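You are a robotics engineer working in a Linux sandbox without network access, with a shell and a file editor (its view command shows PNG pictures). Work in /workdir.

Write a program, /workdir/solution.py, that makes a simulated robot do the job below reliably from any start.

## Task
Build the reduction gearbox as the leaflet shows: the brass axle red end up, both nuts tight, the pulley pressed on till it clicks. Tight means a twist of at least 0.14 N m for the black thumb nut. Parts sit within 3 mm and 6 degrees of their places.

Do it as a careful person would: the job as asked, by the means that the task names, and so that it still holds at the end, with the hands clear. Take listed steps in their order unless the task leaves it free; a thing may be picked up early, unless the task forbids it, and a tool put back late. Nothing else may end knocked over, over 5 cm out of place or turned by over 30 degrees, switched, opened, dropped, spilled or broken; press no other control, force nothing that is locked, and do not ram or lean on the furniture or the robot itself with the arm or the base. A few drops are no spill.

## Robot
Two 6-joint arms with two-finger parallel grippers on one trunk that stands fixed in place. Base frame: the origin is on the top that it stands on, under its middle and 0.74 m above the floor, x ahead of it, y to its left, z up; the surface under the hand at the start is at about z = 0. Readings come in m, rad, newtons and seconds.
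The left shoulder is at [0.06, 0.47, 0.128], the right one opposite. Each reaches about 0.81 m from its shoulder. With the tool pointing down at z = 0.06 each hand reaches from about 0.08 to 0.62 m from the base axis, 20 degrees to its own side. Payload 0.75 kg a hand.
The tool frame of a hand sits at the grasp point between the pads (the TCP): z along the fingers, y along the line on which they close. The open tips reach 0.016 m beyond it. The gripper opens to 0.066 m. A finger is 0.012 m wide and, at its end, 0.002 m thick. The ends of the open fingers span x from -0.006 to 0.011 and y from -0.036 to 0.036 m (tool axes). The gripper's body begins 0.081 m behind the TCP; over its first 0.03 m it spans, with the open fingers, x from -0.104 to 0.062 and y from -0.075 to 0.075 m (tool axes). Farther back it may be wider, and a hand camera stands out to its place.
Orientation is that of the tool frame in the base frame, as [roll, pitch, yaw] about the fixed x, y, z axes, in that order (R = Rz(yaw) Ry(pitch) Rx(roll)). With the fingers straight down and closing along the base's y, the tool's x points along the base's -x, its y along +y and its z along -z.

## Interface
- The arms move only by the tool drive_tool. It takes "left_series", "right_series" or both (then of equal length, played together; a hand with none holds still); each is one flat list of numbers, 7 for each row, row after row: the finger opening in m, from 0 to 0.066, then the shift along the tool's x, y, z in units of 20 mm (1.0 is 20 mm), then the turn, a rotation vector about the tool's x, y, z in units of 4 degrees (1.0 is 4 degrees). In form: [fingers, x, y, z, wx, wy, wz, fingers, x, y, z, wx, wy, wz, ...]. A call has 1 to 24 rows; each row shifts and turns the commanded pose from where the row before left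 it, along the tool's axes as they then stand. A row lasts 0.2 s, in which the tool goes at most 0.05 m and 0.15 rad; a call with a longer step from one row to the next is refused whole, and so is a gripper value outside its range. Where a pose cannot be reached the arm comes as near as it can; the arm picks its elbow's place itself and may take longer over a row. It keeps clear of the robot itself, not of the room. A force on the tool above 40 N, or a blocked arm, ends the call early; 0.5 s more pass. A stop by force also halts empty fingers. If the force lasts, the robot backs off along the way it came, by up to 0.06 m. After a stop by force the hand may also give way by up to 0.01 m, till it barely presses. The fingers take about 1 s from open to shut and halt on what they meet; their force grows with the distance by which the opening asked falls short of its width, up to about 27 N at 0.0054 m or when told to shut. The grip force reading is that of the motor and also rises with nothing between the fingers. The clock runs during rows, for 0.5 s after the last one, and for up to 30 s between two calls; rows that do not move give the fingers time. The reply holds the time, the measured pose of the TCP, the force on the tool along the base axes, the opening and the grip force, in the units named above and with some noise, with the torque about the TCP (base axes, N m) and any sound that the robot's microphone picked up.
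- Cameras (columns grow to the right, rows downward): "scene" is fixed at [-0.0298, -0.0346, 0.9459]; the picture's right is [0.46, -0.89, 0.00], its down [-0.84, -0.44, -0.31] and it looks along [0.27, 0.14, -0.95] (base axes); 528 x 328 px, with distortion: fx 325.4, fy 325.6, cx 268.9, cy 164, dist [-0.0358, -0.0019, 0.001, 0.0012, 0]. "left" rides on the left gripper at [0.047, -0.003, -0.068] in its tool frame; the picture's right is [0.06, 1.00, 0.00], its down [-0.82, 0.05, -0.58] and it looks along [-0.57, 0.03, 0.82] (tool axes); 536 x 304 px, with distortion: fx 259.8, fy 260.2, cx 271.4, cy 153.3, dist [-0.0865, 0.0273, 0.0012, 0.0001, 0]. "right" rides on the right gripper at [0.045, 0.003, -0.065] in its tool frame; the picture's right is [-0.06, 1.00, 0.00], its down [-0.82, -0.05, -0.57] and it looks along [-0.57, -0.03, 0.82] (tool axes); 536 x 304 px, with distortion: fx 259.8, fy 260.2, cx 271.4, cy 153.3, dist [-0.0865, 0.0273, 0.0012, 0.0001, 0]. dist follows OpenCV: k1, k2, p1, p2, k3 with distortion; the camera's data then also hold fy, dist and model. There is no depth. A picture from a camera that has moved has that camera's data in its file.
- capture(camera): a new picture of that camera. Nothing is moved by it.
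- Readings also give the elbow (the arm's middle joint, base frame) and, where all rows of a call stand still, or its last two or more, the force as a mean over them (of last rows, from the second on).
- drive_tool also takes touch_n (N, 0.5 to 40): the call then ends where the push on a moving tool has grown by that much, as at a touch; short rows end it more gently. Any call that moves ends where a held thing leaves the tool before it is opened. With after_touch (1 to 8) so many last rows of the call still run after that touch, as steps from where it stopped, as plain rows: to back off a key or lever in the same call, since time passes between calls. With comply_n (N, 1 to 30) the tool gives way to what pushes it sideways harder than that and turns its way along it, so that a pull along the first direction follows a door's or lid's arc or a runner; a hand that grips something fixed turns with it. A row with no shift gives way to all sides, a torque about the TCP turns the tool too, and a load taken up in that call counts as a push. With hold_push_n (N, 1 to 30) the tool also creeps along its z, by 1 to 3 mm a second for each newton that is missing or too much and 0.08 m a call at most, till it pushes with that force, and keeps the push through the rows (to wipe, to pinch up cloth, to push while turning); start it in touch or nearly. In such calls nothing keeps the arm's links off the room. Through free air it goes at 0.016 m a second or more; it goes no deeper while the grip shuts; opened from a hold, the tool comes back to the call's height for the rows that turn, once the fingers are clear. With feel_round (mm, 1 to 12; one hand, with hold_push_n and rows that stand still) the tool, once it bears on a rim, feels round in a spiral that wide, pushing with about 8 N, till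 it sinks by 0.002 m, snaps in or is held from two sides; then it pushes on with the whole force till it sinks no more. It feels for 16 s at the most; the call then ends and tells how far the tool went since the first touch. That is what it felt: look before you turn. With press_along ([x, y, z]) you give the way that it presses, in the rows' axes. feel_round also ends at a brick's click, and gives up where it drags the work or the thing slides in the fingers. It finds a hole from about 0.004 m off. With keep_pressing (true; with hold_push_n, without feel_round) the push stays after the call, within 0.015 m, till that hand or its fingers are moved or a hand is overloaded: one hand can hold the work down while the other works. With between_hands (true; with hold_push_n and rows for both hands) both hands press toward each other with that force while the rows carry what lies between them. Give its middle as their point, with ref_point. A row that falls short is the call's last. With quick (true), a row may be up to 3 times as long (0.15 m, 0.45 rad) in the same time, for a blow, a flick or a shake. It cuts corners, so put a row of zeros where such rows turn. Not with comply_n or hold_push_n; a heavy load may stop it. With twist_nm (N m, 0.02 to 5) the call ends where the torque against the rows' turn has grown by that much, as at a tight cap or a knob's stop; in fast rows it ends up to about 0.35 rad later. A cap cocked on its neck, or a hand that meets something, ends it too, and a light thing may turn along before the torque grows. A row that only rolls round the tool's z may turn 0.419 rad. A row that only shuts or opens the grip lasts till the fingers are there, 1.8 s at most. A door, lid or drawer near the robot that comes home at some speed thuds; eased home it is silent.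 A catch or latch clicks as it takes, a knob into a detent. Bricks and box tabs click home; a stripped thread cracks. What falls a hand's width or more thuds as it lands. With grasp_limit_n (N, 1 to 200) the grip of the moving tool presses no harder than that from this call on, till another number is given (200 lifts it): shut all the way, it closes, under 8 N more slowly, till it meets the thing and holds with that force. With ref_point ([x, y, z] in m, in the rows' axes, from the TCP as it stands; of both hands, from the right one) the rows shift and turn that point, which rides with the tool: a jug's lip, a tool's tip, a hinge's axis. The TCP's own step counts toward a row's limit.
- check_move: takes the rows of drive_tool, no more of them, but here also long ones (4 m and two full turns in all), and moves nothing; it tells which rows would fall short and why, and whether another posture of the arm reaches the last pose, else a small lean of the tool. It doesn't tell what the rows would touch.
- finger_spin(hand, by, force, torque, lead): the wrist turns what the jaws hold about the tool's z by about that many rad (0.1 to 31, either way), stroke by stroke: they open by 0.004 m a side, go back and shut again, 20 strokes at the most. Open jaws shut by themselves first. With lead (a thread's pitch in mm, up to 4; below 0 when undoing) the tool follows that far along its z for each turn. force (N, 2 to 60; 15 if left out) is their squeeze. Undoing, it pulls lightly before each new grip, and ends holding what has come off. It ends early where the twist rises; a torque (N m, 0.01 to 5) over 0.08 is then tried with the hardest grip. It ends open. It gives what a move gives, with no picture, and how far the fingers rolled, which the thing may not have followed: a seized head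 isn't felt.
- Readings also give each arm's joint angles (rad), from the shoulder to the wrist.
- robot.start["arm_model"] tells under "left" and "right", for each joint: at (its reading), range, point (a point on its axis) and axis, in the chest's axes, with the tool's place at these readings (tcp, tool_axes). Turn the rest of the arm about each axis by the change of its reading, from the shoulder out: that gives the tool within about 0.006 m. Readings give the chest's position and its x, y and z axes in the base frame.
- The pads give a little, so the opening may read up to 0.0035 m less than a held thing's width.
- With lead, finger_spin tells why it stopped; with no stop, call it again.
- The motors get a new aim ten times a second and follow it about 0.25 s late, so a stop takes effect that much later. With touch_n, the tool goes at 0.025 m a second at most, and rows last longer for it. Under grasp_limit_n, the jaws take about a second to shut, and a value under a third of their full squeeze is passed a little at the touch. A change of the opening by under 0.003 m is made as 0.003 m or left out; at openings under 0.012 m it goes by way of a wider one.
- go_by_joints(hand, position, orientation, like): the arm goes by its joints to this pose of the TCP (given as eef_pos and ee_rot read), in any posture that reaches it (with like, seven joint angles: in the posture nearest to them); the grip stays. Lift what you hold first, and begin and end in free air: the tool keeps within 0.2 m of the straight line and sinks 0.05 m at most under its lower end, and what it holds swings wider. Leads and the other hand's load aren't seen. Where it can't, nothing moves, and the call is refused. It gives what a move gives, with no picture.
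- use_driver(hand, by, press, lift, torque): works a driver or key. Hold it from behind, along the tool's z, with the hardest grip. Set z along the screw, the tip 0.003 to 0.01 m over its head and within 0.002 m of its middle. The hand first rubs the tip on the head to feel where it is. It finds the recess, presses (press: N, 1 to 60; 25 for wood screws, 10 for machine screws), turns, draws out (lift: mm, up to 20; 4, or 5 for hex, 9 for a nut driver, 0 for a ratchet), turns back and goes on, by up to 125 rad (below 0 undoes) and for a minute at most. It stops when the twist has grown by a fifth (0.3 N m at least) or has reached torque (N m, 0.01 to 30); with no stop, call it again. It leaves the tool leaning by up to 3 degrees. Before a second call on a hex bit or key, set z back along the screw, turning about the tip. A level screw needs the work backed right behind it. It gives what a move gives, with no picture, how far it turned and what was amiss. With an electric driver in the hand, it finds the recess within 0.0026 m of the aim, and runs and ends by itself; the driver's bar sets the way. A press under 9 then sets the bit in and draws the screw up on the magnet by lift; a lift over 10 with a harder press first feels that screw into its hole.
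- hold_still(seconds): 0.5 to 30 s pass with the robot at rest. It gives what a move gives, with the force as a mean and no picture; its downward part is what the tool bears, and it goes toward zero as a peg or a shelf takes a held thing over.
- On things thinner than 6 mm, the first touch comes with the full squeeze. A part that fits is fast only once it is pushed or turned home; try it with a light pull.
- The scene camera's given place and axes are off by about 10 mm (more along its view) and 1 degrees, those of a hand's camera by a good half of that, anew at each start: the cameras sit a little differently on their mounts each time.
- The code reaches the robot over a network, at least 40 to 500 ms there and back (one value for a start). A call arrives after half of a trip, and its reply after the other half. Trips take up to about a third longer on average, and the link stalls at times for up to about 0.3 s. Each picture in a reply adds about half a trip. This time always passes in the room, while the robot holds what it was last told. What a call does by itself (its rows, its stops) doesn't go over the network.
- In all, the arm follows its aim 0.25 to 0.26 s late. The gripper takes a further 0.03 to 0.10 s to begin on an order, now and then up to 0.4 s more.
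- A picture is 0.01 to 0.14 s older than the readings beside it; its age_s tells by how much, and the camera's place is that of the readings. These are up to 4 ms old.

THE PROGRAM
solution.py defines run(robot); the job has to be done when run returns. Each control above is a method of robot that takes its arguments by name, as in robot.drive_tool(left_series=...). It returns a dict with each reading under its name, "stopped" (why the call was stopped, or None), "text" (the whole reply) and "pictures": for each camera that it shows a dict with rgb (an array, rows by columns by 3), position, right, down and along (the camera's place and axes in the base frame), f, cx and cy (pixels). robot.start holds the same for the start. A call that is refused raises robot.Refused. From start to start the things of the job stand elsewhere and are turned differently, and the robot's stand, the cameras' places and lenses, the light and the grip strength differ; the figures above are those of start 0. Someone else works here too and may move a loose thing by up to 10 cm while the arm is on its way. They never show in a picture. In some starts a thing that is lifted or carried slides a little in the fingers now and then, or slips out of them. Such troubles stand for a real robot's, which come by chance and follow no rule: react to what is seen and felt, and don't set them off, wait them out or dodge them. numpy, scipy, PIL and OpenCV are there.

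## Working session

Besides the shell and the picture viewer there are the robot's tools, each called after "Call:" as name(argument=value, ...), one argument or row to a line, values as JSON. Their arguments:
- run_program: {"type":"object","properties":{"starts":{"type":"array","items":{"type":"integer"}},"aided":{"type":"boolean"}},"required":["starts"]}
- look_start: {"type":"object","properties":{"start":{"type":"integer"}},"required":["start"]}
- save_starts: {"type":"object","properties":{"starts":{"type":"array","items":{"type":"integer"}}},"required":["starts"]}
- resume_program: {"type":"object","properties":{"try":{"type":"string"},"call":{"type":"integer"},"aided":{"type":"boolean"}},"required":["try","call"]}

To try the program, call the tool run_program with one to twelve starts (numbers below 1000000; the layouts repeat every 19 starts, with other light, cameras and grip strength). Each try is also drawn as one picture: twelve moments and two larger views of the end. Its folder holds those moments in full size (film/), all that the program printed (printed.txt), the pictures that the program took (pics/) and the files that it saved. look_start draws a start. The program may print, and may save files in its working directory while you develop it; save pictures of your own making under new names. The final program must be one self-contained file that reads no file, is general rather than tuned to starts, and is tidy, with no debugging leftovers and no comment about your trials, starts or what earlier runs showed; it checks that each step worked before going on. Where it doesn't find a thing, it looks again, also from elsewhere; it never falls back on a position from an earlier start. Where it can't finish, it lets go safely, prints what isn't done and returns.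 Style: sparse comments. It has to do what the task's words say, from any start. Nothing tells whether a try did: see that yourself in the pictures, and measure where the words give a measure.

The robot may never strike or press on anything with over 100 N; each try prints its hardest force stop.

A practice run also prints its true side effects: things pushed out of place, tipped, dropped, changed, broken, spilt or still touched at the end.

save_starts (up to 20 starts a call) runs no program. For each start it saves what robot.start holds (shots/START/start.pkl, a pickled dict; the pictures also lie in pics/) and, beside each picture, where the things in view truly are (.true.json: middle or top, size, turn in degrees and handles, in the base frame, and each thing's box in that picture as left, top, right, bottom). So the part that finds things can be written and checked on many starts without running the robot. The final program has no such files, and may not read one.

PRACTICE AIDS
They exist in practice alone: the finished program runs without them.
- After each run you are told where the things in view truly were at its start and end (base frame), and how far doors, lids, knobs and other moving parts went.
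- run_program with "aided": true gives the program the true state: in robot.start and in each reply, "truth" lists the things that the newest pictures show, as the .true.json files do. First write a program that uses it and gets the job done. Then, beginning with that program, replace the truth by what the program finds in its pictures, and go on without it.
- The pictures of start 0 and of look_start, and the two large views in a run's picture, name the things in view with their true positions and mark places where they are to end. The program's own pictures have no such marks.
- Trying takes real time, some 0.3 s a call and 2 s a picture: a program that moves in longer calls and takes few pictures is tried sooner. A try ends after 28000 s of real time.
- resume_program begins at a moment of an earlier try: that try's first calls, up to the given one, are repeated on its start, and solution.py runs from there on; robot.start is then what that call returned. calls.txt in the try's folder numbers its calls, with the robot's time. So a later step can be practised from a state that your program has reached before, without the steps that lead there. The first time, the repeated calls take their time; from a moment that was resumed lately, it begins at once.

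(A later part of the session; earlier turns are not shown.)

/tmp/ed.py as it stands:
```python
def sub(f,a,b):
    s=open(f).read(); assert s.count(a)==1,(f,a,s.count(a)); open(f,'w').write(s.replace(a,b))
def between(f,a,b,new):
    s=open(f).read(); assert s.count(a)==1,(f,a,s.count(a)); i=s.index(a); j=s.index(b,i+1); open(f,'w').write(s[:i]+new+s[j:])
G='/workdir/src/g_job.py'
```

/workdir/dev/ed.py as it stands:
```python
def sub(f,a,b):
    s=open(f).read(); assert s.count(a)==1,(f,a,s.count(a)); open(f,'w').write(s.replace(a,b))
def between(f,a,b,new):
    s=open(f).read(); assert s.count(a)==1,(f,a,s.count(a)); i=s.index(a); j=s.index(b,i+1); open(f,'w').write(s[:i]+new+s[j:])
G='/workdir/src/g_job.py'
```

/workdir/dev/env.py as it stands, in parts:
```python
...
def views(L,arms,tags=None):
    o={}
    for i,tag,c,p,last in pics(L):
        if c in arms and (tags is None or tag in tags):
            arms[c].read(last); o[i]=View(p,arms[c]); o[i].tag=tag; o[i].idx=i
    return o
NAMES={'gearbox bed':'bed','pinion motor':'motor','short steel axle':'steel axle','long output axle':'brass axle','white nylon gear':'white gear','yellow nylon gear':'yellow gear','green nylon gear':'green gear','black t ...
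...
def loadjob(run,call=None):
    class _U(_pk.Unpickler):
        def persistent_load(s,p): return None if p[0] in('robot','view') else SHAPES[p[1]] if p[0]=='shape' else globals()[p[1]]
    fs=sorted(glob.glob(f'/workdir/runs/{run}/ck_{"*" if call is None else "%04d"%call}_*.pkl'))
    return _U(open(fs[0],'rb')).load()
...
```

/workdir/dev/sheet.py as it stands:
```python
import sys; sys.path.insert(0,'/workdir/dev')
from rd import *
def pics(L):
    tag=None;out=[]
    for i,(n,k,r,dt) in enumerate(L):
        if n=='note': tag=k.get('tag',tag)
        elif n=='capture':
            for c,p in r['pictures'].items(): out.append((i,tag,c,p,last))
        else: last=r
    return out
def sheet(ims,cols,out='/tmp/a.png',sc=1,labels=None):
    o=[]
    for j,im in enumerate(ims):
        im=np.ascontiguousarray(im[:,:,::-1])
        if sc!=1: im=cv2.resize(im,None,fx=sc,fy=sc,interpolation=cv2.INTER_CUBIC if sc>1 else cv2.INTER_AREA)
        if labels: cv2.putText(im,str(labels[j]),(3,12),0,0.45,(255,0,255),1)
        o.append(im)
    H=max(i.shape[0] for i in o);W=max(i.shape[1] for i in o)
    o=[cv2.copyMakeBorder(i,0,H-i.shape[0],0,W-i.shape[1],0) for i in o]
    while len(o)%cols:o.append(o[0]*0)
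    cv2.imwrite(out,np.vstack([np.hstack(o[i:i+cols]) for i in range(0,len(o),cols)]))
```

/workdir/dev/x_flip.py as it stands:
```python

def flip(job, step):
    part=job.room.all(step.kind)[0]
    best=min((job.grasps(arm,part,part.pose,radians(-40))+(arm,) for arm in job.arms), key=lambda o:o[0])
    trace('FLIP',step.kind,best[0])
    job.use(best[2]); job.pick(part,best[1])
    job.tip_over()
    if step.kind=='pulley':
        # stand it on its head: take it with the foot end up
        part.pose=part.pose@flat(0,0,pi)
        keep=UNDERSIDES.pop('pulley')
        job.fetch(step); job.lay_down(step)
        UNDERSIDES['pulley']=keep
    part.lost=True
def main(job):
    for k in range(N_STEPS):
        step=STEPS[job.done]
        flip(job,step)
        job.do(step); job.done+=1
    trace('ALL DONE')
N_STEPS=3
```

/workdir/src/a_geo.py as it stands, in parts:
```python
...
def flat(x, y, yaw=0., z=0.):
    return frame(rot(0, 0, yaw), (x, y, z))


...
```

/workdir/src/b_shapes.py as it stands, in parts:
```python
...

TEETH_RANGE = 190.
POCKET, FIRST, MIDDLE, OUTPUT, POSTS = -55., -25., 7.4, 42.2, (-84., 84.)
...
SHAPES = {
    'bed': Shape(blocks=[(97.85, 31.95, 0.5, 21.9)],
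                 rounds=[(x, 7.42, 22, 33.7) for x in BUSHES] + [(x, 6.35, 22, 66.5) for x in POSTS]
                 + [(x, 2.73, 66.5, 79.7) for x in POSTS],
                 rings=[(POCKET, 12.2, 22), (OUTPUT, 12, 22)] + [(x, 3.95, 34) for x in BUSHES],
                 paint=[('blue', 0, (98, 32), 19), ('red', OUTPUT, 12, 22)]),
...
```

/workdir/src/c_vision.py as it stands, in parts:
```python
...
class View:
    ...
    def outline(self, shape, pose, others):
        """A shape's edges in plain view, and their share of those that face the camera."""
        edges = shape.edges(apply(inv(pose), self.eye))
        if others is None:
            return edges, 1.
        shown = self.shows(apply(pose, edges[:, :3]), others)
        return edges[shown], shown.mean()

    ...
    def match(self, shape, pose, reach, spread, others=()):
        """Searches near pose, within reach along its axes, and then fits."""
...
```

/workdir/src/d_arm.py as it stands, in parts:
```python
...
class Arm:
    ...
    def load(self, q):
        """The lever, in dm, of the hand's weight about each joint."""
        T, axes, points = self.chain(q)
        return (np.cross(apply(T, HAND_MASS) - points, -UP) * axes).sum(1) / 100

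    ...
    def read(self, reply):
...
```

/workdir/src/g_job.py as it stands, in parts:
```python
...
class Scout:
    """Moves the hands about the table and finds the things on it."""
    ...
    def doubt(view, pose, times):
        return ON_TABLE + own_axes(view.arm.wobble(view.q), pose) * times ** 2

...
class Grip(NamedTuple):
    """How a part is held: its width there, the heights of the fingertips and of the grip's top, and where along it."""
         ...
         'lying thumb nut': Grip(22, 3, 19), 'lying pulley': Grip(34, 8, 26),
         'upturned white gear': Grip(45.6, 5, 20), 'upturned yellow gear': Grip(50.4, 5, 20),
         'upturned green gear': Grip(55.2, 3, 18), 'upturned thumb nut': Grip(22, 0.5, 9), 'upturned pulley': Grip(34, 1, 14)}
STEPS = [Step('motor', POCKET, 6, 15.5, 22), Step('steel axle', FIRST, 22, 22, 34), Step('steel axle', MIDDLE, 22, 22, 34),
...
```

View /tmp/a.png

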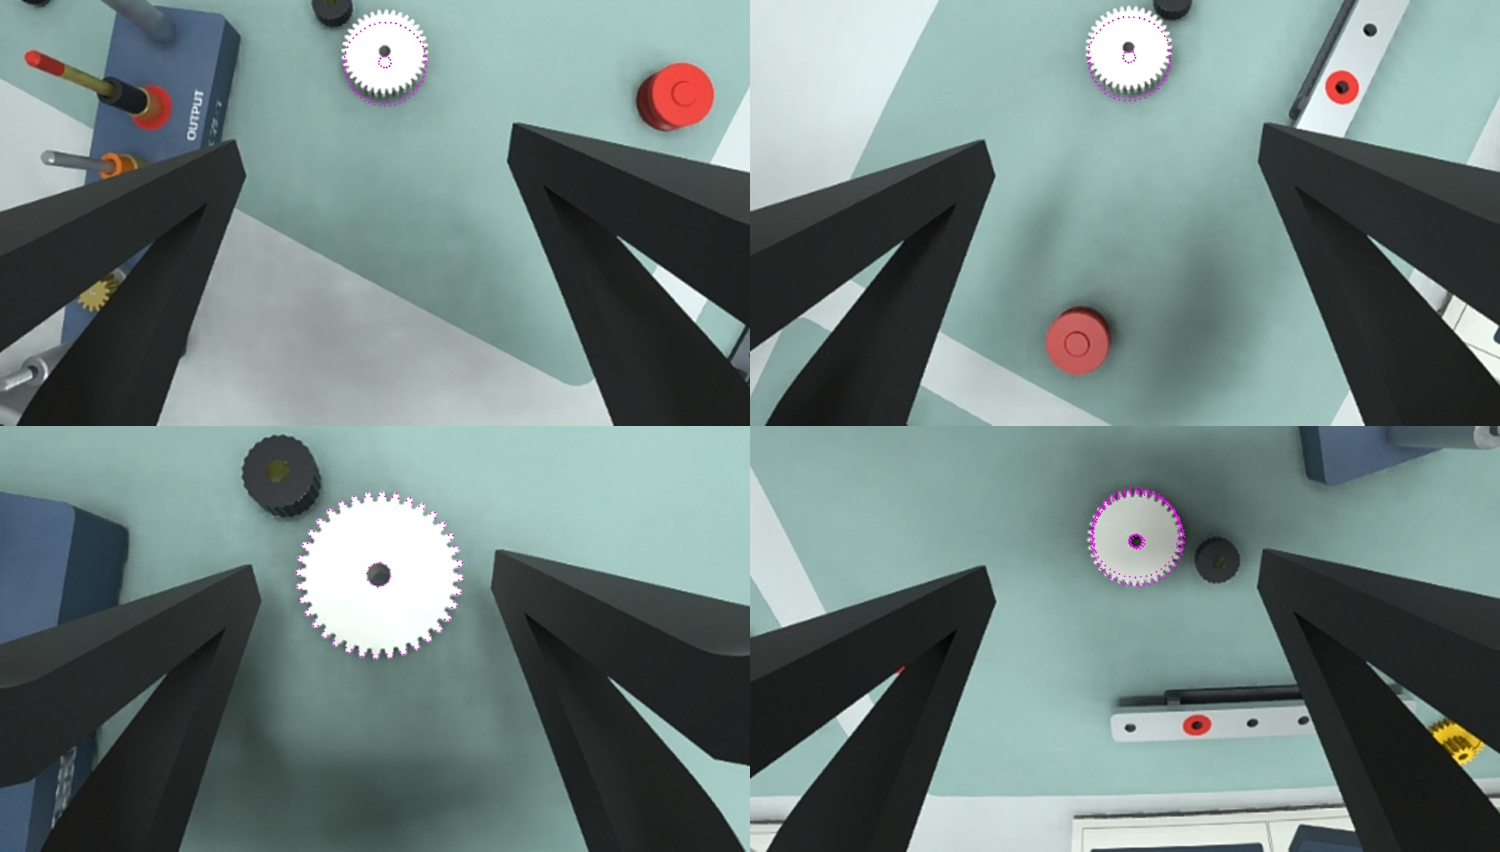

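```bash
cd /workdir && sed -n 1,312p src/c_vision.py
```

```text
# ---------------------------------------------------------------- pictures

SIGHT = 460.
# Lowest and highest hue, and least strength.
TINTS = {'red': (-15, 16, 0.3), 'orange': (13, 40, 0.3), 'yellow': (34, 60, 0.4), 'green': (110, 152, 0.24),
         'brass': (30, 80, 0.1)}
# Corners of a finger in the tool's frame; y counts outward from its pad.
FINGER = np.array([[8.4, 0.25, 19.1], [-1.5, 0, 17.7], [15.6, 19.8, -20], [-15.3, 3.9, -20],
                   [22.5, 36, -50], [-26, 7, -50], [27, 5.5, -47], [-20, 45, -68], [15, 50, -68]])
FINGER_FACES = ConvexHull(FINGER).equations


def finger_corners(gap, side):
    return (FINGER + [0, gap / 2, 0]) * [1, side, 1]


class Fingers:
    """The fingers' sharp edges, which show where the camera sits on the hand."""
    radius = 1000.

    def __init__(self, gap):
        edges = []
        for side in (-1, 1):
            near, far, outer, inner = finger_corners(gap, side)[:4]
            for a, b, start, end in ((near, outer, .04, .75), (far, inner, .04, .9), (near, far, .15, .85)):
                edges.append(segment(a + (b - a) * start, a + (b - a) * end, 1.2))
        self.fixed = np.vstack(edges)

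    def edges(self, eye):
        return self.fixed


class Fit(NamedTuple):
    """A shape found in a picture. The last three tell what the picture alone says, in the camera's frame."""
    pose: np.ndarray
    spread: np.ndarray
    support: float
    seen: float
    relative: np.ndarray
    information: np.ndarray
    pull: np.ndarray


def spread_of(*sigmas):
    """Covariance of a twist, from three spreads in mm and three in degrees."""
    return np.diag(np.r_[sigmas[:3], np.radians(sigmas[3:])] ** 2)


@lru_cache(None)
def paint_kernels(size, yaw, step):
    """Averaging kernels over a patch of paint and over a band round it."""
    n = int((norm(size) + 10) / step)
    points = grid(*[np.arange(-n, n + 1) * step] * 2) @ rot(0, 0, yaw)[:2, :2]
    out = (abs(points) - size).max(1) if np.ndim(size) else norm(points, axis=1) - size
    return [(mask / mask.sum()).astype(np.float32).reshape(2 * n + 1, -1) for mask in (out < 0, abs(out - 5) < 3)]


class View:
    """A picture of a hand's camera."""

    def __init__(self, picture, arm):
        self.arm, self.gap = arm, arm.gap
        self.q = arm.solve(camera_pose(picture) @ inv(arm.told_mount))
        self.focal = np.array([picture['f'], picture['fy']])
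        self.centre = np.array([picture['cx'], picture['cy']])
        self.lens = picture['dist']
        self.rgb = picture['rgb']
        self.size = np.array(self.rgb.shape[1::-1])
        self.prepare()

    def prepare(self):
        """Takes up the arm's present calibration."""
        self.tool = self.arm.pose(self.q)
        self.camera = self.tool @ self.arm.mount
        self.eye = self.camera[:3, 3]
        self.free = np.ones(self.rgb.shape[:2], np.uint8)
        for side in (-1, 1):
            corners = apply(inv(self.arm.mount), finger_corners(self.gap, side))
            outline = np.vstack([segment(a, b, 2)[:, :3] for a, b in itertools.combinations(corners, 2)] + [corners])
            hull = cv2.convexHull(self.project(outline[outline[:, 2] > 3]).round().astype(np.int32))
            cv2.fillConvexPoly(self.free, hull, 0)
        self.free = cv2.erode(self.free, np.ones((5, 5), np.uint8), borderValue=0)

    @property
    @lru_cache(2)
    def image(self):
        return cv2.GaussianBlur(self.rgb.astype(np.float32) / 255, (0, 0), 0.6)

    @property
    @lru_cache(2)
    def slopes(self):
        root = np.sqrt(self.image + 0.05)
        u, v = (cv2.Sobel(root, cv2.CV_32F, *order, scale=0.25) for order in ((1, 0), (0, 1)))
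        return np.dstack([(u * u).sum(2), (u * v).sum(2), (v * v).sum(2)])

    def colour(self, name):
        """A map that is about 1 higher on that colour than around it."""
        image = self.image
        hue, strength, value = cv2.split(cv2.cvtColor(image, cv2.COLOR_RGB2HSV))
        if name in TINTS:
            (low, high, least), hue = TINTS[name], (hue + 60) % 360 - 60
            tint = (np.minimum(hue - low, high - hue) / 4).clip(0, 1) * ((strength - least) / 0.12).clip(0, 1)
            return np.maximum(tint, (value - 0.93) / 0.06) if name == 'brass' else tint
        if name == 'blue':
            blue = np.log((image[..., 2] + 0.05) / (image[..., 1] + 0.05))
            return ((blue - np.percentile(blue[self.free > 0], 30) - 0.04) / 0.06).clip(0, 1) * (value > 0.2)
        if name == 'odd':
            odd = abs(np.log((image + 0.05) / (cv2.medianBlur(self.rgb, 25) / np.float32(255) + 0.05))).max(2)
            odd = cv2.morphologyEx(odd, cv2.MORPH_CLOSE, cv2.getStructuringElement(cv2.MORPH_ELLIPSE, (7, 7)))
            return (odd / 0.2).clip(0, 1)
        if name == 'pale':
            return 3 * np.log(image.min(2).clip(0.35))
        return -np.log(value + 0.03) * (1.3 if name == 'black' else 2.5)

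    def project(self, points):
        """Pixels of points in the camera's frame."""
        depth = np.maximum(points[..., 2], 1e-3)
        x, y = points[..., 0] / depth, points[..., 1] / depth
        k1, k2, p1, p2, k3 = self.lens
        r2 = np.minimum(x * x + y * y, 2.5)
        gain = 1 + r2 * (k1 + r2 * (k2 + r2 * k3))
        pixels = np.stack([x * gain + 2 * p1 * x * y + p2 * (r2 + 2 * x * x),
                           y * gain + 2 * p2 * x * y + p1 * (r2 + 2 * y * y)], -1)
        return (pixels * self.focal + self.centre).clip(-3000, 3000)

    @staticmethod
    def sample(image, pixels):
        return cv2.remap(image, pixels.astype(np.float32), None, cv2.INTER_LINEAR)

    def shows(self, points, others=()):
        """Which of these points of the room are in plain view."""
        pixels = self.project(apply(inv(self.camera), points))
        shown = ((pixels > 2) & (pixels < self.size - 3)).all(1)
        for side in (-1, 1):
            eye, ends = (apply(inv(self.tool), p) * [1, side, 1] - [0, self.gap / 2, 0] for p in (self.eye, points))
            slopes = (ends - eye) @ FINGER_FACES[:, :3].T + 1e-12
            meets = (0.7 - FINGER_FACES @ [*eye, 1]) / slopes
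            shown &= np.where(slopes < 0, meets, 0).max(1) > np.where(slopes > 0, meets, 1).min(1)
        for thing in others:
            local = inv(thing.pose)
            shown &= ~thing.shape.hides(apply(local, points), apply(local, self.eye), -0.4)
        return shown

    def outline(self, shape, pose, others):
        """A shape's edges in plain view, and their share of those that face the camera."""
        edges = shape.edges(apply(inv(pose), self.eye))
        if others is None:
            return edges, 1.
        shown = self.shows(apply(pose, edges[:, :3]), others)
        return edges[shown], shown.mean()

    def place_edges(self, edges, relative):
        pixels = self.project(apply(relative, edges[:, :3]))
        along = self.project(apply(relative, edges[:, :3] + 0.1 * edges[:, 3:])) - pixels
        along /= norm(along, axis=1, keepdims=True) + 1e-9
        return pixels, along, along[:, ::-1] * [-1, 1]

    def search(self, shape, pose, reach, step, others=(), turns=(0,), plenty=0.06, axes=None):
        """The pose within reach, along its own or other axes, where the shape's edges match the picture's best."""
        offsets = step * grid(*(range(-n, n + 1) for n in np.round(np.divide(reach, step)).astype(int)))
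        blur = 0.35 * step * self.focal[0] / max(norm(pose[:3, 3] - self.eye), 60)
        image = cv2.GaussianBlur(self.slopes, (0, 0), blur) * hypot(1, blur)
        shifts = offsets @ (pose if axes is None else axes)[:3, :3].T
        best = -1, pose
        for turned in (pose @ flat(0, 0, turn) for turn in turns):
            edges = self.outline(shape, turned, others)[0]
            if len(edges) < 6:
                continue
            relative = inv(self.camera) @ turned
            u, v = self.place_edges(edges, relative)[2].T
            points = apply(relative, edges[:, :3]) + (shifts @ self.camera[:3, :3])[:, None]
            slopes = self.sample(image, self.project(points))
            across = (slopes * np.c_[u * u, 2 * u * v, v * v]).sum(2).clip(0)
            along = (slopes[..., 0] + slopes[..., 2] - across).clip(0)
            contrast = (np.sqrt(across) - np.sqrt(along)).clip(0)
            scores = (contrast / (contrast + plenty)).mean(1)
            if scores.max() > best[0]:
                best = scores.max(), shift(*shifts[scores.argmax()]) @ turned
        return best[1]

    def nearest_edges(self, edges, relative, reach):
        """For each edge point: the picture's edge near it, the normal, its weight and its bright side."""
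        pixels, along, normals = self.place_edges(edges, relative)
        steps = np.arange(-reach - 1, reach + 1.1, 0.5)
        line = pixels[:, None] + steps[:, None] * normals[:, None]
        profile = sum(self.sample(self.image, line + k * along[:, None]) for k in (-0.8, 0, 0.8)) / 3
        change, steps = profile[:, 2:] - profile[:, :-2], steps[1:-1]
        slope = norm(change, axis=2)
        peaks = (slope[:, 1:-1] >= slope[:, 2:]) & (slope[:, 1:-1] > slope[:, :-2])
        merit = peaks * np.sqrt(slope[:, 1:-1]) * np.exp(-0.5 * (steps[1:-1] / reach) ** 2)
        i, j = np.arange(len(edges)), merit.argmax(1) + 1
        a, b, c = slope[i, j - 1], slope[i, j], slope[i, j + 1]
        offset = (steps[j] + 0.25 * (a - c) / np.minimum(a - 2 * b + c, -1e-9)).clip(-reach, reach)
        weights = ((b / np.sqrt(profile[i, j].mean(1) + 0.05) - 0.016) / 0.06).clip(0, 1) * peaks.any(1)
        return pixels + offset[:, None] * normals, normals, weights, np.sign(change[i, j].sum(1))

    def fit(self, shape, pose, spread, others=(), start=None, reaches=(3, 2, 1.5)):
        """Moves a shape that is expected at pose till its edges lie on the picture's.

        Bright areas may bleed over their edges, and the shape may seem a little wider or slimmer.
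        """
        prior = np.diag(np.r_[np.zeros(6), 0.2 ** -2, (0.1 / shape.radius) ** -2])
        prior[:6, :6] = np.linalg.inv(spread)
        expected, relative = (inv(self.camera) @ M for M in (pose, pose if start is None else start))
        slack = np.zeros(2)
        for reach in reaches:
            edges, seen = self.outline(shape, self.camera @ relative, others)
            if len(edges) < 6:
                return Fit(pose, spread, 0., 0., expected, np.zeros((6, 6)), np.zeros(6))
            found, normals, weights, bright = self.nearest_edges(edges, relative, reach)
            for _ in range(3):
                points = apply(relative, edges[:, :3])
                gain = normals * self.focal / points[:, 2:]
                gain = np.c_[gain, -(gain * points[:, :2]).sum(1) / points[:, 2]] @ relative[:3, :3]
                J = np.c_[gain, np.cross(edges[:, :3], gain), bright, (gain * edges[:, :3])[:, :2].sum(1)]
                miss = ((self.project(points) - found) * normals).sum(1) + J[:, 6:] @ slack
                trust = weights / (1 + (miss / (0.3 * reach)) ** 2) / 0.4 ** 2 * min(1, 60 / len(edges))
                H, g = J.T @ (J * trust[:, None]), J.T @ (trust * miss)
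                step = -np.linalg.solve(H + prior, g + prior @ np.r_[untwist(inv(expected) @ relative), slack])
                relative, slack = relative @ twist(step[:6]), slack + step[6:]
        support = np.mean(np.sqrt(weights) * np.exp(-0.5 * (miss / 0.7) ** 2))
        information = H[:6, :6] - H[:6, 6:] @ np.linalg.solve((H + prior)[6:, 6:], H[6:, :6])
        pull = -np.linalg.solve(information + 0.01 * prior[:6, :6], (g + H @ step)[:6])
        return Fit(self.camera @ relative, np.linalg.inv(information + prior[:6, :6]), support, seen,
                   relative, information, pull)

    def uncovered(self, things, floor):
        """Mask of the pixels that show neither the fingers nor what stands of these things above floor."""
        mask = np.ones_like(self.free)
        for thing in things:
            for lump in thing.shape.lumps:
                lump = apply(thing.pose, lump)
                points = apply(inv(self.camera), lump)
                points = points[points[:, 2] > 10]
                if len(points) and lump[:, 2].max() > floor + 2:
                    cv2.fillConvexPoly(mask, cv2.convexHull(self.project(points).round().astype(np.int32)), 0)
        return self.free & cv2.erode(mask, np.ones((5, 5), np.uint8))

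    def contrast(self, colour, size, ground, step, yaws, mask):
        """For each yaw, a map over ground of how much a patch of that size stands out in that colour."""
        points = apply(inv(self.camera), ground)
        pixels = self.project(points)
        free = self.sample(mask, pixels) * (points[..., 2] > 20) * ((points ** 2).sum(2) < SIGHT ** 2)
        layer = np.dstack([self.sample(self.colour(colour), pixels) * free, free]).astype(np.float32)
        for yaw in yaws:
            inside, around = (cv2.filter2D(layer, -1, kernel, borderType=cv2.BORDER_CONSTANT)
                              for kernel in paint_kernels(size, yaw, step))
            contrast = inside[..., 0] / (inside[..., 1] + 0.01) - around[..., 0] / (around[..., 1] + 0.01)
            yield np.where((inside[..., 1] > 0.6) & (around[..., 1] > 0.4) & (contrast > 0.1), contrast.clip(0, 1), -9)

    def proposals(self, shape, floor, centre, reach, most, others):
        """Poses on a level floor, near centre, where the picture has the shape's colours."""
        step = 2.5 if shape.radius < 40 else 4.
        axis = np.arange(-reach - shape.radius - 8, reach + shape.radius + 8, step, np.float32)
        ground = grid(axis + centre[0], axis + centre[1], [floor]).reshape(len(axis), len(axis), 3)
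        yaws = [0.] if shape.round else np.radians(np.arange(0, 360, 7.5))
        scores = np.zeros((len(yaws), len(axis), len(axis)), np.float32)
        mask = self.uncovered(others, floor)
        for colour, x, size, z in reversed(shape.paint):
            maps = list(self.contrast(colour, size, ground + z * UP, step, yaws[:24 if np.ndim(size) else 1], mask))
            if x:
                maps = [cv2.dilate(maps[0], np.ones((3, 3), np.uint8))]
            for score, yaw, contrast in zip(scores, yaws, itertools.cycle(maps)):
                score += np.roll(contrast, (-round(x * cos(yaw) / step), -round(x * sin(yaw) / step)), (0, 1))
            if scores.max() < 0:
                return []
        best, found = scores.max(0) / len(shape.paint), []
        while len(found) < most and best.max() > 0.25:
            i, j = np.unravel_index(best.argmax(), best.shape)
            found.append((best[i, j], flat(*ground[i, j, :2], yaws[scores[:, i, j].argmax()], floor)))
            best[np.hypot.outer(axis - axis[i], axis - axis[j]) < shape.radius + 6] = 0
        return found

    def match(self, shape, pose, reach, spread, others=()):
        """Searches near pose, within reach along its axes, and then fits."""
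        if isinstance(shape, Tipped) and shape.height < 7:
            return self.gleam(shape, pose, reach, spread, others)
        small = shape.radius < 40
        turns = [0] if shape.round else np.linspace(-1, 1, 9 if small else 3) * min(5, max(reach)) / shape.radius
        if shape.teeth and norm(pose[:3, 3] - self.eye) < TEETH_RANGE:
            turns = np.arange(5) / 5 * 2 * pi / shape.teeth[0]
        step = max(0.5, max(reach) / 7, np.prod(np.add(reach, 0.25)) ** (1 / 3) / 6)
        start = self.search(shape, pose, reach, step, others, turns)
        if small:
            pose = frame(start[:3, :3], pose[:3, 3])
        return self.fit(shape, pose, spread, others, start)

    def gleam(self, shape, pose, reach, spread, others):
        """Finds a lying axle by its bright middle, as its dark flanks fade into its shadow."""
        bright = np.log(self.image.max(2) + 0.05)
        along = np.arange(-shape.radius - 4.5, shape.radius + 5, 1.5)
        beyond = abs(along) > shape.radius
        offsets = grid(np.arange(-6, 6.1), np.arange(-reach[1], reach[1] + 0.1, 0.5), [0])
        best = 0., 0., pose
        for turned in (pose @ flat(0, 0, turn) for turn in np.radians(np.arange(-10, 10.1))):
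            line = apply(turned, grid(along, [0], [3.2]))
            across = np.cross(turned[:3, 0], line - self.eye)
            across /= norm(across, axis=1, keepdims=True)
            shown = self.shows(line, others) & self.shows(line + 3 * across, others) & self.shows(line - 3 * across, others)
            points = line + (offsets @ turned[:3, :3].T)[:, None]
            left, middle, right = (self.sample(bright, self.project(apply(inv(self.camera), points + side * across)))
                                   for side in (-2.8, 0, 2.8))
            rise = (middle - np.maximum(left, right)).clip(0) * shown
            rise = rise / (rise + 0.08)
            scores = (rise[:, ~beyond].sum(1) - rise[:, beyond].sum(1)) / (shown[~beyond].sum() + 2)
            scores -= 0.002 * abs(offsets[:, 0])
            if scores.max() > best[0]:
                best = scores.max(), shown[~beyond].mean(), turned @ shift(*offsets[scores.argmax()])
        return Fit(best[2], spread, *best[:2], None, None, None)
```

```bash
cd /workdir && cat dev/env.py dev/replay.py dev/ed.py | head -90; cat dev/t_nut.py | head -40
```

```text
import sys,glob,os; sys.path.insert(0,'/workdir/dev')
from sheet import *
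for _f in sorted(glob.glob('/workdir/src/*.py')): exec(compile(open(_f).read(),_f,'exec'))
np.set_printoptions(suppress=True,linewidth=200,precision=2)
class FakeRobot:
    def __init__(s,st): s.start=st
    def check_move(s,**k): return {'text':'ok'}
def setup(L):
    R=FakeRobot(L[0][2]); arms={s:Arm(R,s) for s in('left','right')}
    for s,a in arms.items():
        a.mount=View(R.start['pictures'][s],a).fit_mount()[0]
    return R,arms
def views(L,arms,tags=None):
    o={}
    for i,tag,c,p,last in pics(L):
        if c in arms and (tags is None or tag in tags):
            arms[c].read(last); o[i]=View(p,arms[c]); o[i].tag=tag; o[i].idx=i
    return o
NAMES={'gearbox bed':'bed','pinion motor':'motor','short steel axle':'steel axle','long output axle':'brass axle','white nylon gear':'white gear','yellow nylon gear':'yellow gear','green nylon gear':'green gear','black thumb nut':'thumb nut','output pulley':'pulley'}
def truth(L):
    o=[]
    for e in L:
        for t in e[2].get('truth') or []:
            k=NAMES.get(t['name'],t['name'])
            if k in SHAPES and not any(u.kind==k and norm(u.pose[:2,3]-np.array(t['centre'][:2])*1000)<5 for u in o):
                o.append(Thing(k,flat(t['centre'][0]*1000,t['centre'][1]*1000,radians(t['yaw']),t['foot_top_z'][0]*1000)))
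    b=[u for u in o if u.kind=='brass axle']
    if b: o.append(Thing('rack',flat(b[0].pose[0,3],b[0].pose[1,3]+38,-pi/2)))
    return o
def overlay(v,items,sc=2,mask=True,crop=None):
    im=cv2.resize(v.rgb,None,fx=sc,fy=sc,interpolation=cv2.INTER_CUBIC)
    if mask:
        for c in cv2.findContours(v.free.copy(),cv2.RETR_LIST,cv2.CHAIN_APPROX_NONE)[0]: cv2.polylines(im,[((c+.5)*sc).astype(np.int32)],True,(0,255,0),1)
    for shape,pose,others in items:
        e=v.outline(shape,pose,others)[0]
        for u in v.project(apply(inv(v.camera)@pose,e[:,:3])): cv2.circle(im,(int((u[0]+.5)*sc),int((u[1]+.5)*sc)),1,(255,0,255),-1)
    if crop is not None:
        u=(v.project(apply(inv(v.camera),crop[0]))*sc).astype(int);w=crop[1]
        im=cv2.copyMakeBorder(im,w,w,w,w,0);u=u.clip(0,np.array(im.shape[1::-1])-2*w);im=im[u[1]:u[1]+2*w,u[0]:u[0]+2*w]
    return im
def sight_truth(V,T,reach,minsup=0.55,kinds=None):
    S=[]
    for v in V.values():
        v.prepare()
        for t in T:
            if t.kind in('steel axle','brass axle') or (kinds and t.kind not in kinds): continue
            d=norm(t.pose[:3,3]-v.eye);oth=[u for u in T if u is not t and norm(u.pose[:3,3]-t.pose[:3,3])<150]
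            if d>420 or v.outline(t.shape,t.pose,oth)[1]<(0.9 if t.shape.round else 0.45): continue
            p=t.pose
            if reach>8: p=v.search(t.shape,p,(reach,reach,0),2,oth,np.radians([-4,0,4]))
            turns=np.arange(6)/6*2*pi/t.shape.teeth[0] if t.shape.teeth else (0,)
            p=v.search(t.shape,p,(4,4,0),0.6,oth,turns)
            A=adjoint(inv(p)@v.camera)
            sp=A@(spread_of(8,8,8,3,3,3) if reach>8 else spread_of(1.5,1.5,1.5,.4,.4,.4))@A.T+spread_of(3,3,.1,.1,.1,3)
            f=v.fit(t.shape,p,sp,oth,reaches=(8,6,4,3,2,1.5) if reach>8 else (3,2,1.5))
            if f.support>minsup: S.append((v,t,f))
    return S
def calib_truth(run,tags=None):
    L=load(run);R,arms=setup(L);V=views(L,arms,tags);T=truth(L)
    for t in T: t.true=t.pose.copy()
    S=sight_truth(V,T,36,0.6,('bed','bridge plate'));calibrate(S)
    S=sight_truth(V,T,12,0.55);calibrate(S)
    S=sight_truth(V,T,4,0.45);w=calibrate(S)
    for v in V.values(): v.prepare();v.wob=w.get(v,np.zeros(6))
    return L,arms,V,T,S
def cached(r):
    import pickle
    c,T=pickle.load(open('/workdir/dev/cal.pkl','rb'))[r];L=load(r);R=FakeRobot(L[0][2]);arms={s:Arm(R,s) for s in c}
    for s,a in arms.items(): a.errors,a.offset,a.mount=c[s]
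    return L,arms,views(L,arms),[Thing(*t) for t in T]
def trace(*a,**k): pass
def checkpoint(*a,**k): pass
def sample(*a): pass
def true_of(*a): pass
def sounds(*a): pass
import pickle as _pk
def loadjob(run,call=None):
    class _U(_pk.Unpickler):
        def persistent_load(s,p): return None if p[0] in('robot','view') else SHAPES[p[1]] if p[0]=='shape' else globals()[p[1]]
    fs=sorted(glob.glob(f'/workdir/runs/{run}/ck_{"*" if call is None else "%04d"%call}_*.pkl'))
    return _U(open(fs[0],'rb')).load()
def jobviews(run):
    job=loadjob(run);L=load(run.rstrip('/')+'/');return job,L,views(L,{a.side:a for a in job.arms})
def tr(L,i,kind):
    return [(np.array(t['centre'])*1000,t['foot_top_z'][0]*1000,t['tilt']) for t in L[i][2].get('truth') or [] if NAMES.get(t['name'],t['name'])==kind]
import sys,time,resource,pickle; exec(open('/workdir/dev/env.py').read())
def stream(r):
    f=open(f'/workdir/runs/{r}/log.pkl','rb')
    while True:
        try: n,k,q,dt=pickle.load(f)
import sys; exec(open('/workdir/dev/env.py').read())
run=sys.argv[1]; L=load(run+'/'); a,b=int(sys.argv[2]),int(sys.argv[3])
off=int(sys.argv[4]) if len(sys.argv)>4 else 0
for i in range(a-off,min(b+1-off,len(L))):
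    name,k,r,dt=L[i]
    if name=='capture':
        t=[t for t in r.get('truth') or [] if t['name']=='gearbox bed']
        n=[(np.round(np.array(u['centre'])*1000,1),u['yaw']) for u in r.get('truth') or [] if u['name']=='black thumb nut' and u['centre'][2]>0.05]
        print(i+off,'bed',[(np.round(np.array(u['centre'][:2])*1000,1),u['yaw']) for u in t],'nuts',n)
    elif 'twist_nm' in k:
        s=[x for x in k if x.endswith('series')][0][:-7]
        print(i+off,'   twist',k['twist_nm'],len(k[s+'_series'])//7,'rows of',round(k[s+'_series'][6]*0.0698,3),r['stopped'] and r['stopped'][:20],r[s+'_moment'],r[s+'_joint angles'][6],r[s+'_finger_gap'])
```

```bash
cd /workdir && cat > dev/t_teeth.py <<'EOF'
import sys; exec(open('/workdir/dev/env.py').read())
def go(run,offset,jobrun):
    global TEETH_RANGE
    job=loadjob(jobrun); L=load(run+'/'); V=views(L,{a.side:a for a in job.arms})
    out=[]
    for i,v in V.items():
        for t in L[i][2].get('truth') or []:
            k=NAMES.get(t['name'],t['name'])
            if k not in('white gear','yellow gear','green gear') or t['foot_top_z'][0]>0.003: continue
            form=k if t['tilt']<5 else 'upturned '+k if t['tilt']>175 else None
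            if not form: continue
            pose=flat(t['centre'][0]*1000,t['centre'][1]*1000,0,0); d=norm(pose[:3,3]-v.eye)
            if not 170<d<330 or v.outline(SHAPES[form],pose,())[1]<0.9: continue
            r=[]
            for TEETH_RANGE in (0,400):
                f=v.match(SHAPES[form],pose,(7,7,0),Scout.doubt(v,pose,1.5)); r+=[f.support,f.pose[:2,3]-pose[:2,3]]
            out.append((form,d,r[0],r[2],norm(r[1]-r[3])))
    for form in sorted({o[0] for o in out}):
        for lo,hi in((170,200),(200,230),(230,260),(260,330)):
            a=np.array([o[2:] for o in out if o[0]==form and lo<o[1]<=hi])
            if len(a): print(run,form,lo,len(a),'blurred',np.percentile(a[:,0],[0,50]),'fine',np.percentile(a[:,1],[0,50]),'diff',np.percentile(a[:,2],[50,100]))
go('036_start22',453,'033_start22')
for r in ('033_start33','033_start35','033_start37','033_start34'): go(r,0,r)
EOF
python dev/t_teeth.py
```

```text
036_start22 upturned white gear 170 18 blurred [0.45 0.51] fine [0.96 0.98] diff [1.07 1.43]
036_start22 upturned white gear 200 4 blurred [0.54 0.63] fine [0.97 0.98] diff [0.99 1.32]
036_start22 upturned white gear 230 4 blurred [0.57 0.65] fine [0.92 0.96] diff [0.27 0.34]
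036_start22 upturned white gear 260 4 blurred [0.62 0.63] fine [0.97 0.98] diff [0.4  0.51]
036_start22 white gear 200 1 blurred [0.42 0.42] fine [0.98 0.98] diff [4.81 4.81]
033_start33 green gear 170 4 blurred [0.67 0.71] fine [0.81 0.83] diff [1.31 1.74]
033_start33 green gear 200 4 blurred [0.43 0.65] fine [0.65 0.79] diff [0.99 2.63]
033_start33 green gear 230 7 blurred [0.65 0.68] fine [0.73 0.81] diff [0.95 1.12]
033_start33 green gear 260 3 blurred [0.68 0.74] fine [0.69 0.72] diff [1.39 1.84]
033_start33 white gear 200 1 blurred [0.48 0.48] fine [0.99 0.99] diff [0.95 0.95]
033_start33 white gear 260 1 blurred [0.73 0.73] fine [0.94 0.94] diff [0.16 0.16]
033_start33 yellow gear 200 2 blurred [0.45 0.48] fine [0.96 0.97] diff [3.09 4.5 ]
033_start33 yellow gear 230 3 blurred [0.52 0.73] fine [0.92 0.95] diff [2.12 4.45]
033_start33 yellow gear 260 10 blurred [0.59 0.86] fine [0.63 0.69] diff [1.68 2.05]
033_start35 green gear 200 5 blurred [0.44 0.45] fine [0.72 0.88] diff [3.51 4.42]
033_start35 green gear 230 8 blurred [0.46 0.49] fine [0.7  0.86] diff [3.08 3.58]
033_start35 green gear 260 3 blurred [0.79 0.81] fine [0.75 0.81] diff [0.74 0.85]
033_start35 white gear 200 1 blurred [0.39 0.39] fine [0.98 0.98] diff [5.75 5.75]
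033_start35 white gear 260 3 blurred [0.68 0.73] fine [0.92 0.95] diff [0.23 0.24]
033_start35 yellow gear 170 1 blurred [0.5 0.5] fine [0.97 0.97] diff [3.28 3.28]
033_start35 yellow gear 200 9 blurred [0.46 0.53] fine [0.95 0.97] diff [3.18 3.98]
033_start35 yellow gear 230 4 blurred [0.48 0.69] fine [0.95 0.96] diff [1.58 3.34]
033_start35 yellow gear 260 7 blurred [0.78 0.85] fine [0.79 0.82] diff [1.32 1.65]
033_start37 green gear 170 2 blurred [0.67 0.68] fine [0.85 0.86] diff [1.08 1.17]
033_start37 green gear 230 2 blurred [0.77 0.78] fine [0.86 0.86] diff [1.15 1.36]
033_start37 green gear 260 3 blurred [0.56 0.73] fine [0.7  0.75] diff [0.64 2.14]
033_start37 white gear 200 1 blurred [0.46 0.46] fine [0.98 0.98] diff [3.88 3.88]
033_start37 white gear 260 6 blurred [0.76 0.83] fine [0.72 0.76] diff [1.75 3.65]
033_start37 yellow gear 260 6 blurred [0.6  0.86] fine [0.72 0.75] diff [1.07 1.51]
033_start34 green gear 170 1 blurred [0.73 0.73] fine [0.64 0.64] diff [0.18 0.18]
033_start34 green gear 230 1 blurred [0.75 0.75] fine [0.81 0.81] diff [0.74 0.74]
033_start34 green gear 260 3 blurred [0.75 0.76] fine [0.73 0.74] diff [1.05 1.15]
033_start34 white gear 170 7 blurred [0.33 0.37] fine [0.97 0.98] diff [6.5  7.38]
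033_start34 white gear 200 3 blurred [0.32 0.37] fine [0.96 0.98] diff [5.99 6.34]
033_start34 white gear 230 4 blurred [0.38 0.66] fine [0.88 0.93] diff [1.5  6.77]
033_start34 white gear 260 8 blurred [0.54 0.69] fine [0.62 0.93] diff [0.86 4.52]
033_start34 yellow gear 170 1 blurred [0.7 0.7] fine [0.93 0.93] diff [1.32 1.32]
033_start34 yellow gear 230 1 blurred [0.78 0.78] fine [0.84 0.84] diff [1.12 1.12]
033_start34 yellow gear 260 7 blurred [0.53 0.8 ] fine [0.73 0.79] diff [1.07 5.03]
```

```bash
cd /workdir && python - <<'EOF'
exec(open('dev/ed.py').read())
sub('src/b_shapes.py','TEETH_RANGE = 190.','TEETH_RANGE = 260.')
sub(G,"Grip(45.6, 5, 20)","Grip(43.2, 5, 20)")
sub(G,"Grip(50.4, 5, 20)","Grip(48, 5, 20)")
sub(G,"Grip(55.2, 3, 18)","Grip(52.8, 3, 18)")
EOF
./build.sh 033_start22 453 dev/x_flip.py
```

```text
2225 solution.py
```

Call:
resume_program(
  try="033_start22",
  call=453,
  aided=true,
)

```text
start 22: the program ran to its end; ended at 905 s after 268 calls; force stops 0; side effects: none; picture: runs/037_start22/film.png
truly, at the start (base frame, m): gearbox bed middle [0.175, 0.011, 0.041], turned 17.0 degrees; pinion motor middle [0.266, 0.392, 0.018], turned -151.0 degrees; short collar middle [0.473, -0.029, 0.005], turned 48.0 degrees; long collar middle [0.21, -0.094, 0.009], turned -135.0 degrees; white nylon gear middle [0.285, -0.165, 0.008], turned -148.0 degrees; yellow nylon gear middle [0.459, 0.149, 0.008], turned 34.0 degrees; green nylon gear middle [0.318, 0.211, 0.007], turned 100.0 degrees; bridge plate middle [0.415, 0.0, 0.015], turned -90.0 degrees; black thumb nut middle [0.313, -0.034, 0.006], turned 169.0 degrees; black thumb nut middle [0.246, 0.146, 0.006], turned -97.0 degrees; output pulley middle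 [0.354, -0.226, 0.007], turned -134.0 degrees; leaflet middle [0.622, 0.072, 0.133], turned -89.0 degrees; tall spacer middle [0.345, -0.335, 0.014], turned -90.0 degrees; long battery cell middle [0.273, -0.365, 0.012], turned -90.0 degrees; long battery cell middle [0.227, -0.365, 0.012], turned -90.0 degrees; tall spacer middle [0.345, -0.385, 0.014], turned -90.0 degrees
truly, at the end (base frame, m): gearbox bed middle [0.175, 0.011, 0.041], turned 17.0 degrees; pinion motor middle [0.122, -0.006, 0.024], turned 73.0 degrees; short steel axle middle [0.182, 0.012, 0.049], turned -166.0 degrees; long output axle middle [0.215, 0.023, 0.055], turned -52.0 degrees; white nylon gear middle [0.151, 0.003, 0.042], turned 152.0 degrees; yellow nylon gear middle [0.182, 0.012, 0.051], turned 39.0 degrees; green nylon gear middle [0.215, 0.023, 0.059], turned 125.0 degrees; bridge plate middle [0.415, 0.0, 0.015], turned -90.0 degrees; black thumb nut middle [0.313, -0.034, 0.006], turned 169.0 degrees; output pulley middle [0.354, -0.226, 0.007], turned -134.0 degrees; yellow drive motor middle [0.245, -0.465, 0.011], turned -90.0 degrees; drive wheel middle [0.365, -0.46, 0.03], turned 90.0 degrees; long battery cell middle [0.273, -0.365, 0.012], turned -90.0 degrees; tall spacer middle [0.345, -0.385, 0.014], turned -90.0 degrees; long battery cell middle [0.227, -0.365, 0.012], turned -90.0 degrees; robot chassis middle [0.31, -0.61, 0.042], turned -90.0 degrees
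at [170.3  11.3  -0.3] true [175, 11] foot 0 tilt 0
[706] held 14.40 0.68 0.65 moved [-0.   0.   0.1] up [-0.4  0.2] est [211.6  23.7  94.7] true [217, 23] foot 93 tilt 1
[706] bed 0.55 0.13 [-0.4 -0.1 -0.   0.1  0.   0. ] at [169.9  11.2  -0.3] true [175, 11] foot 0 tilt 0
[706] hover [0. 0.] [1.2 0.3 6.5]
[707] hover [0. 0.] [ 0.3 -0.2  6.7]
[708]   bear 4 0 to 87 [-0.1 -0.5 84.4] [ 0.  -0.7  0.3] 
[709]   bear 4 0 to 81.91 [-0.3  1.  76.6] [-0.3  1.   0.2] 
[710]   bear 4 0 to 74.11 [-0.2 -1.2 71.4] [ 0.3 -0.5  0.6] 
[711]   bear 4 0 to 68.93 [-0.2  0.4 67.5] [-0.2 -0.6  0.7] 
[712]   bear 4 0 to 65.03 [-0.4 -0.8 62.3] [-0.3 -0.1  0.7] 
[713]   bear 4 0 to 59.81 [-0.6  0.6 52.5] [ 0.8 -2.6  4.3] 
[714]   bear 4 0.00 to 50.52 [-0.2 -1.3 52.4] [-0.8  2.   6.8] 
[721] bed 0.77 0.62 [ 0.4  0.1  0.7  0.   0.1 -0.2] at [170.3  11.4   0.7] true [175, 11] foot 0 tilt 0
[721] inspect green gear 0.83 0.84 [ 0.1 -0.2 -0.3] or 0.82 [ 0.1 -0.1 -0.1] true [215, 23] foot 52 tilt 0
[721] ALL DONE
```

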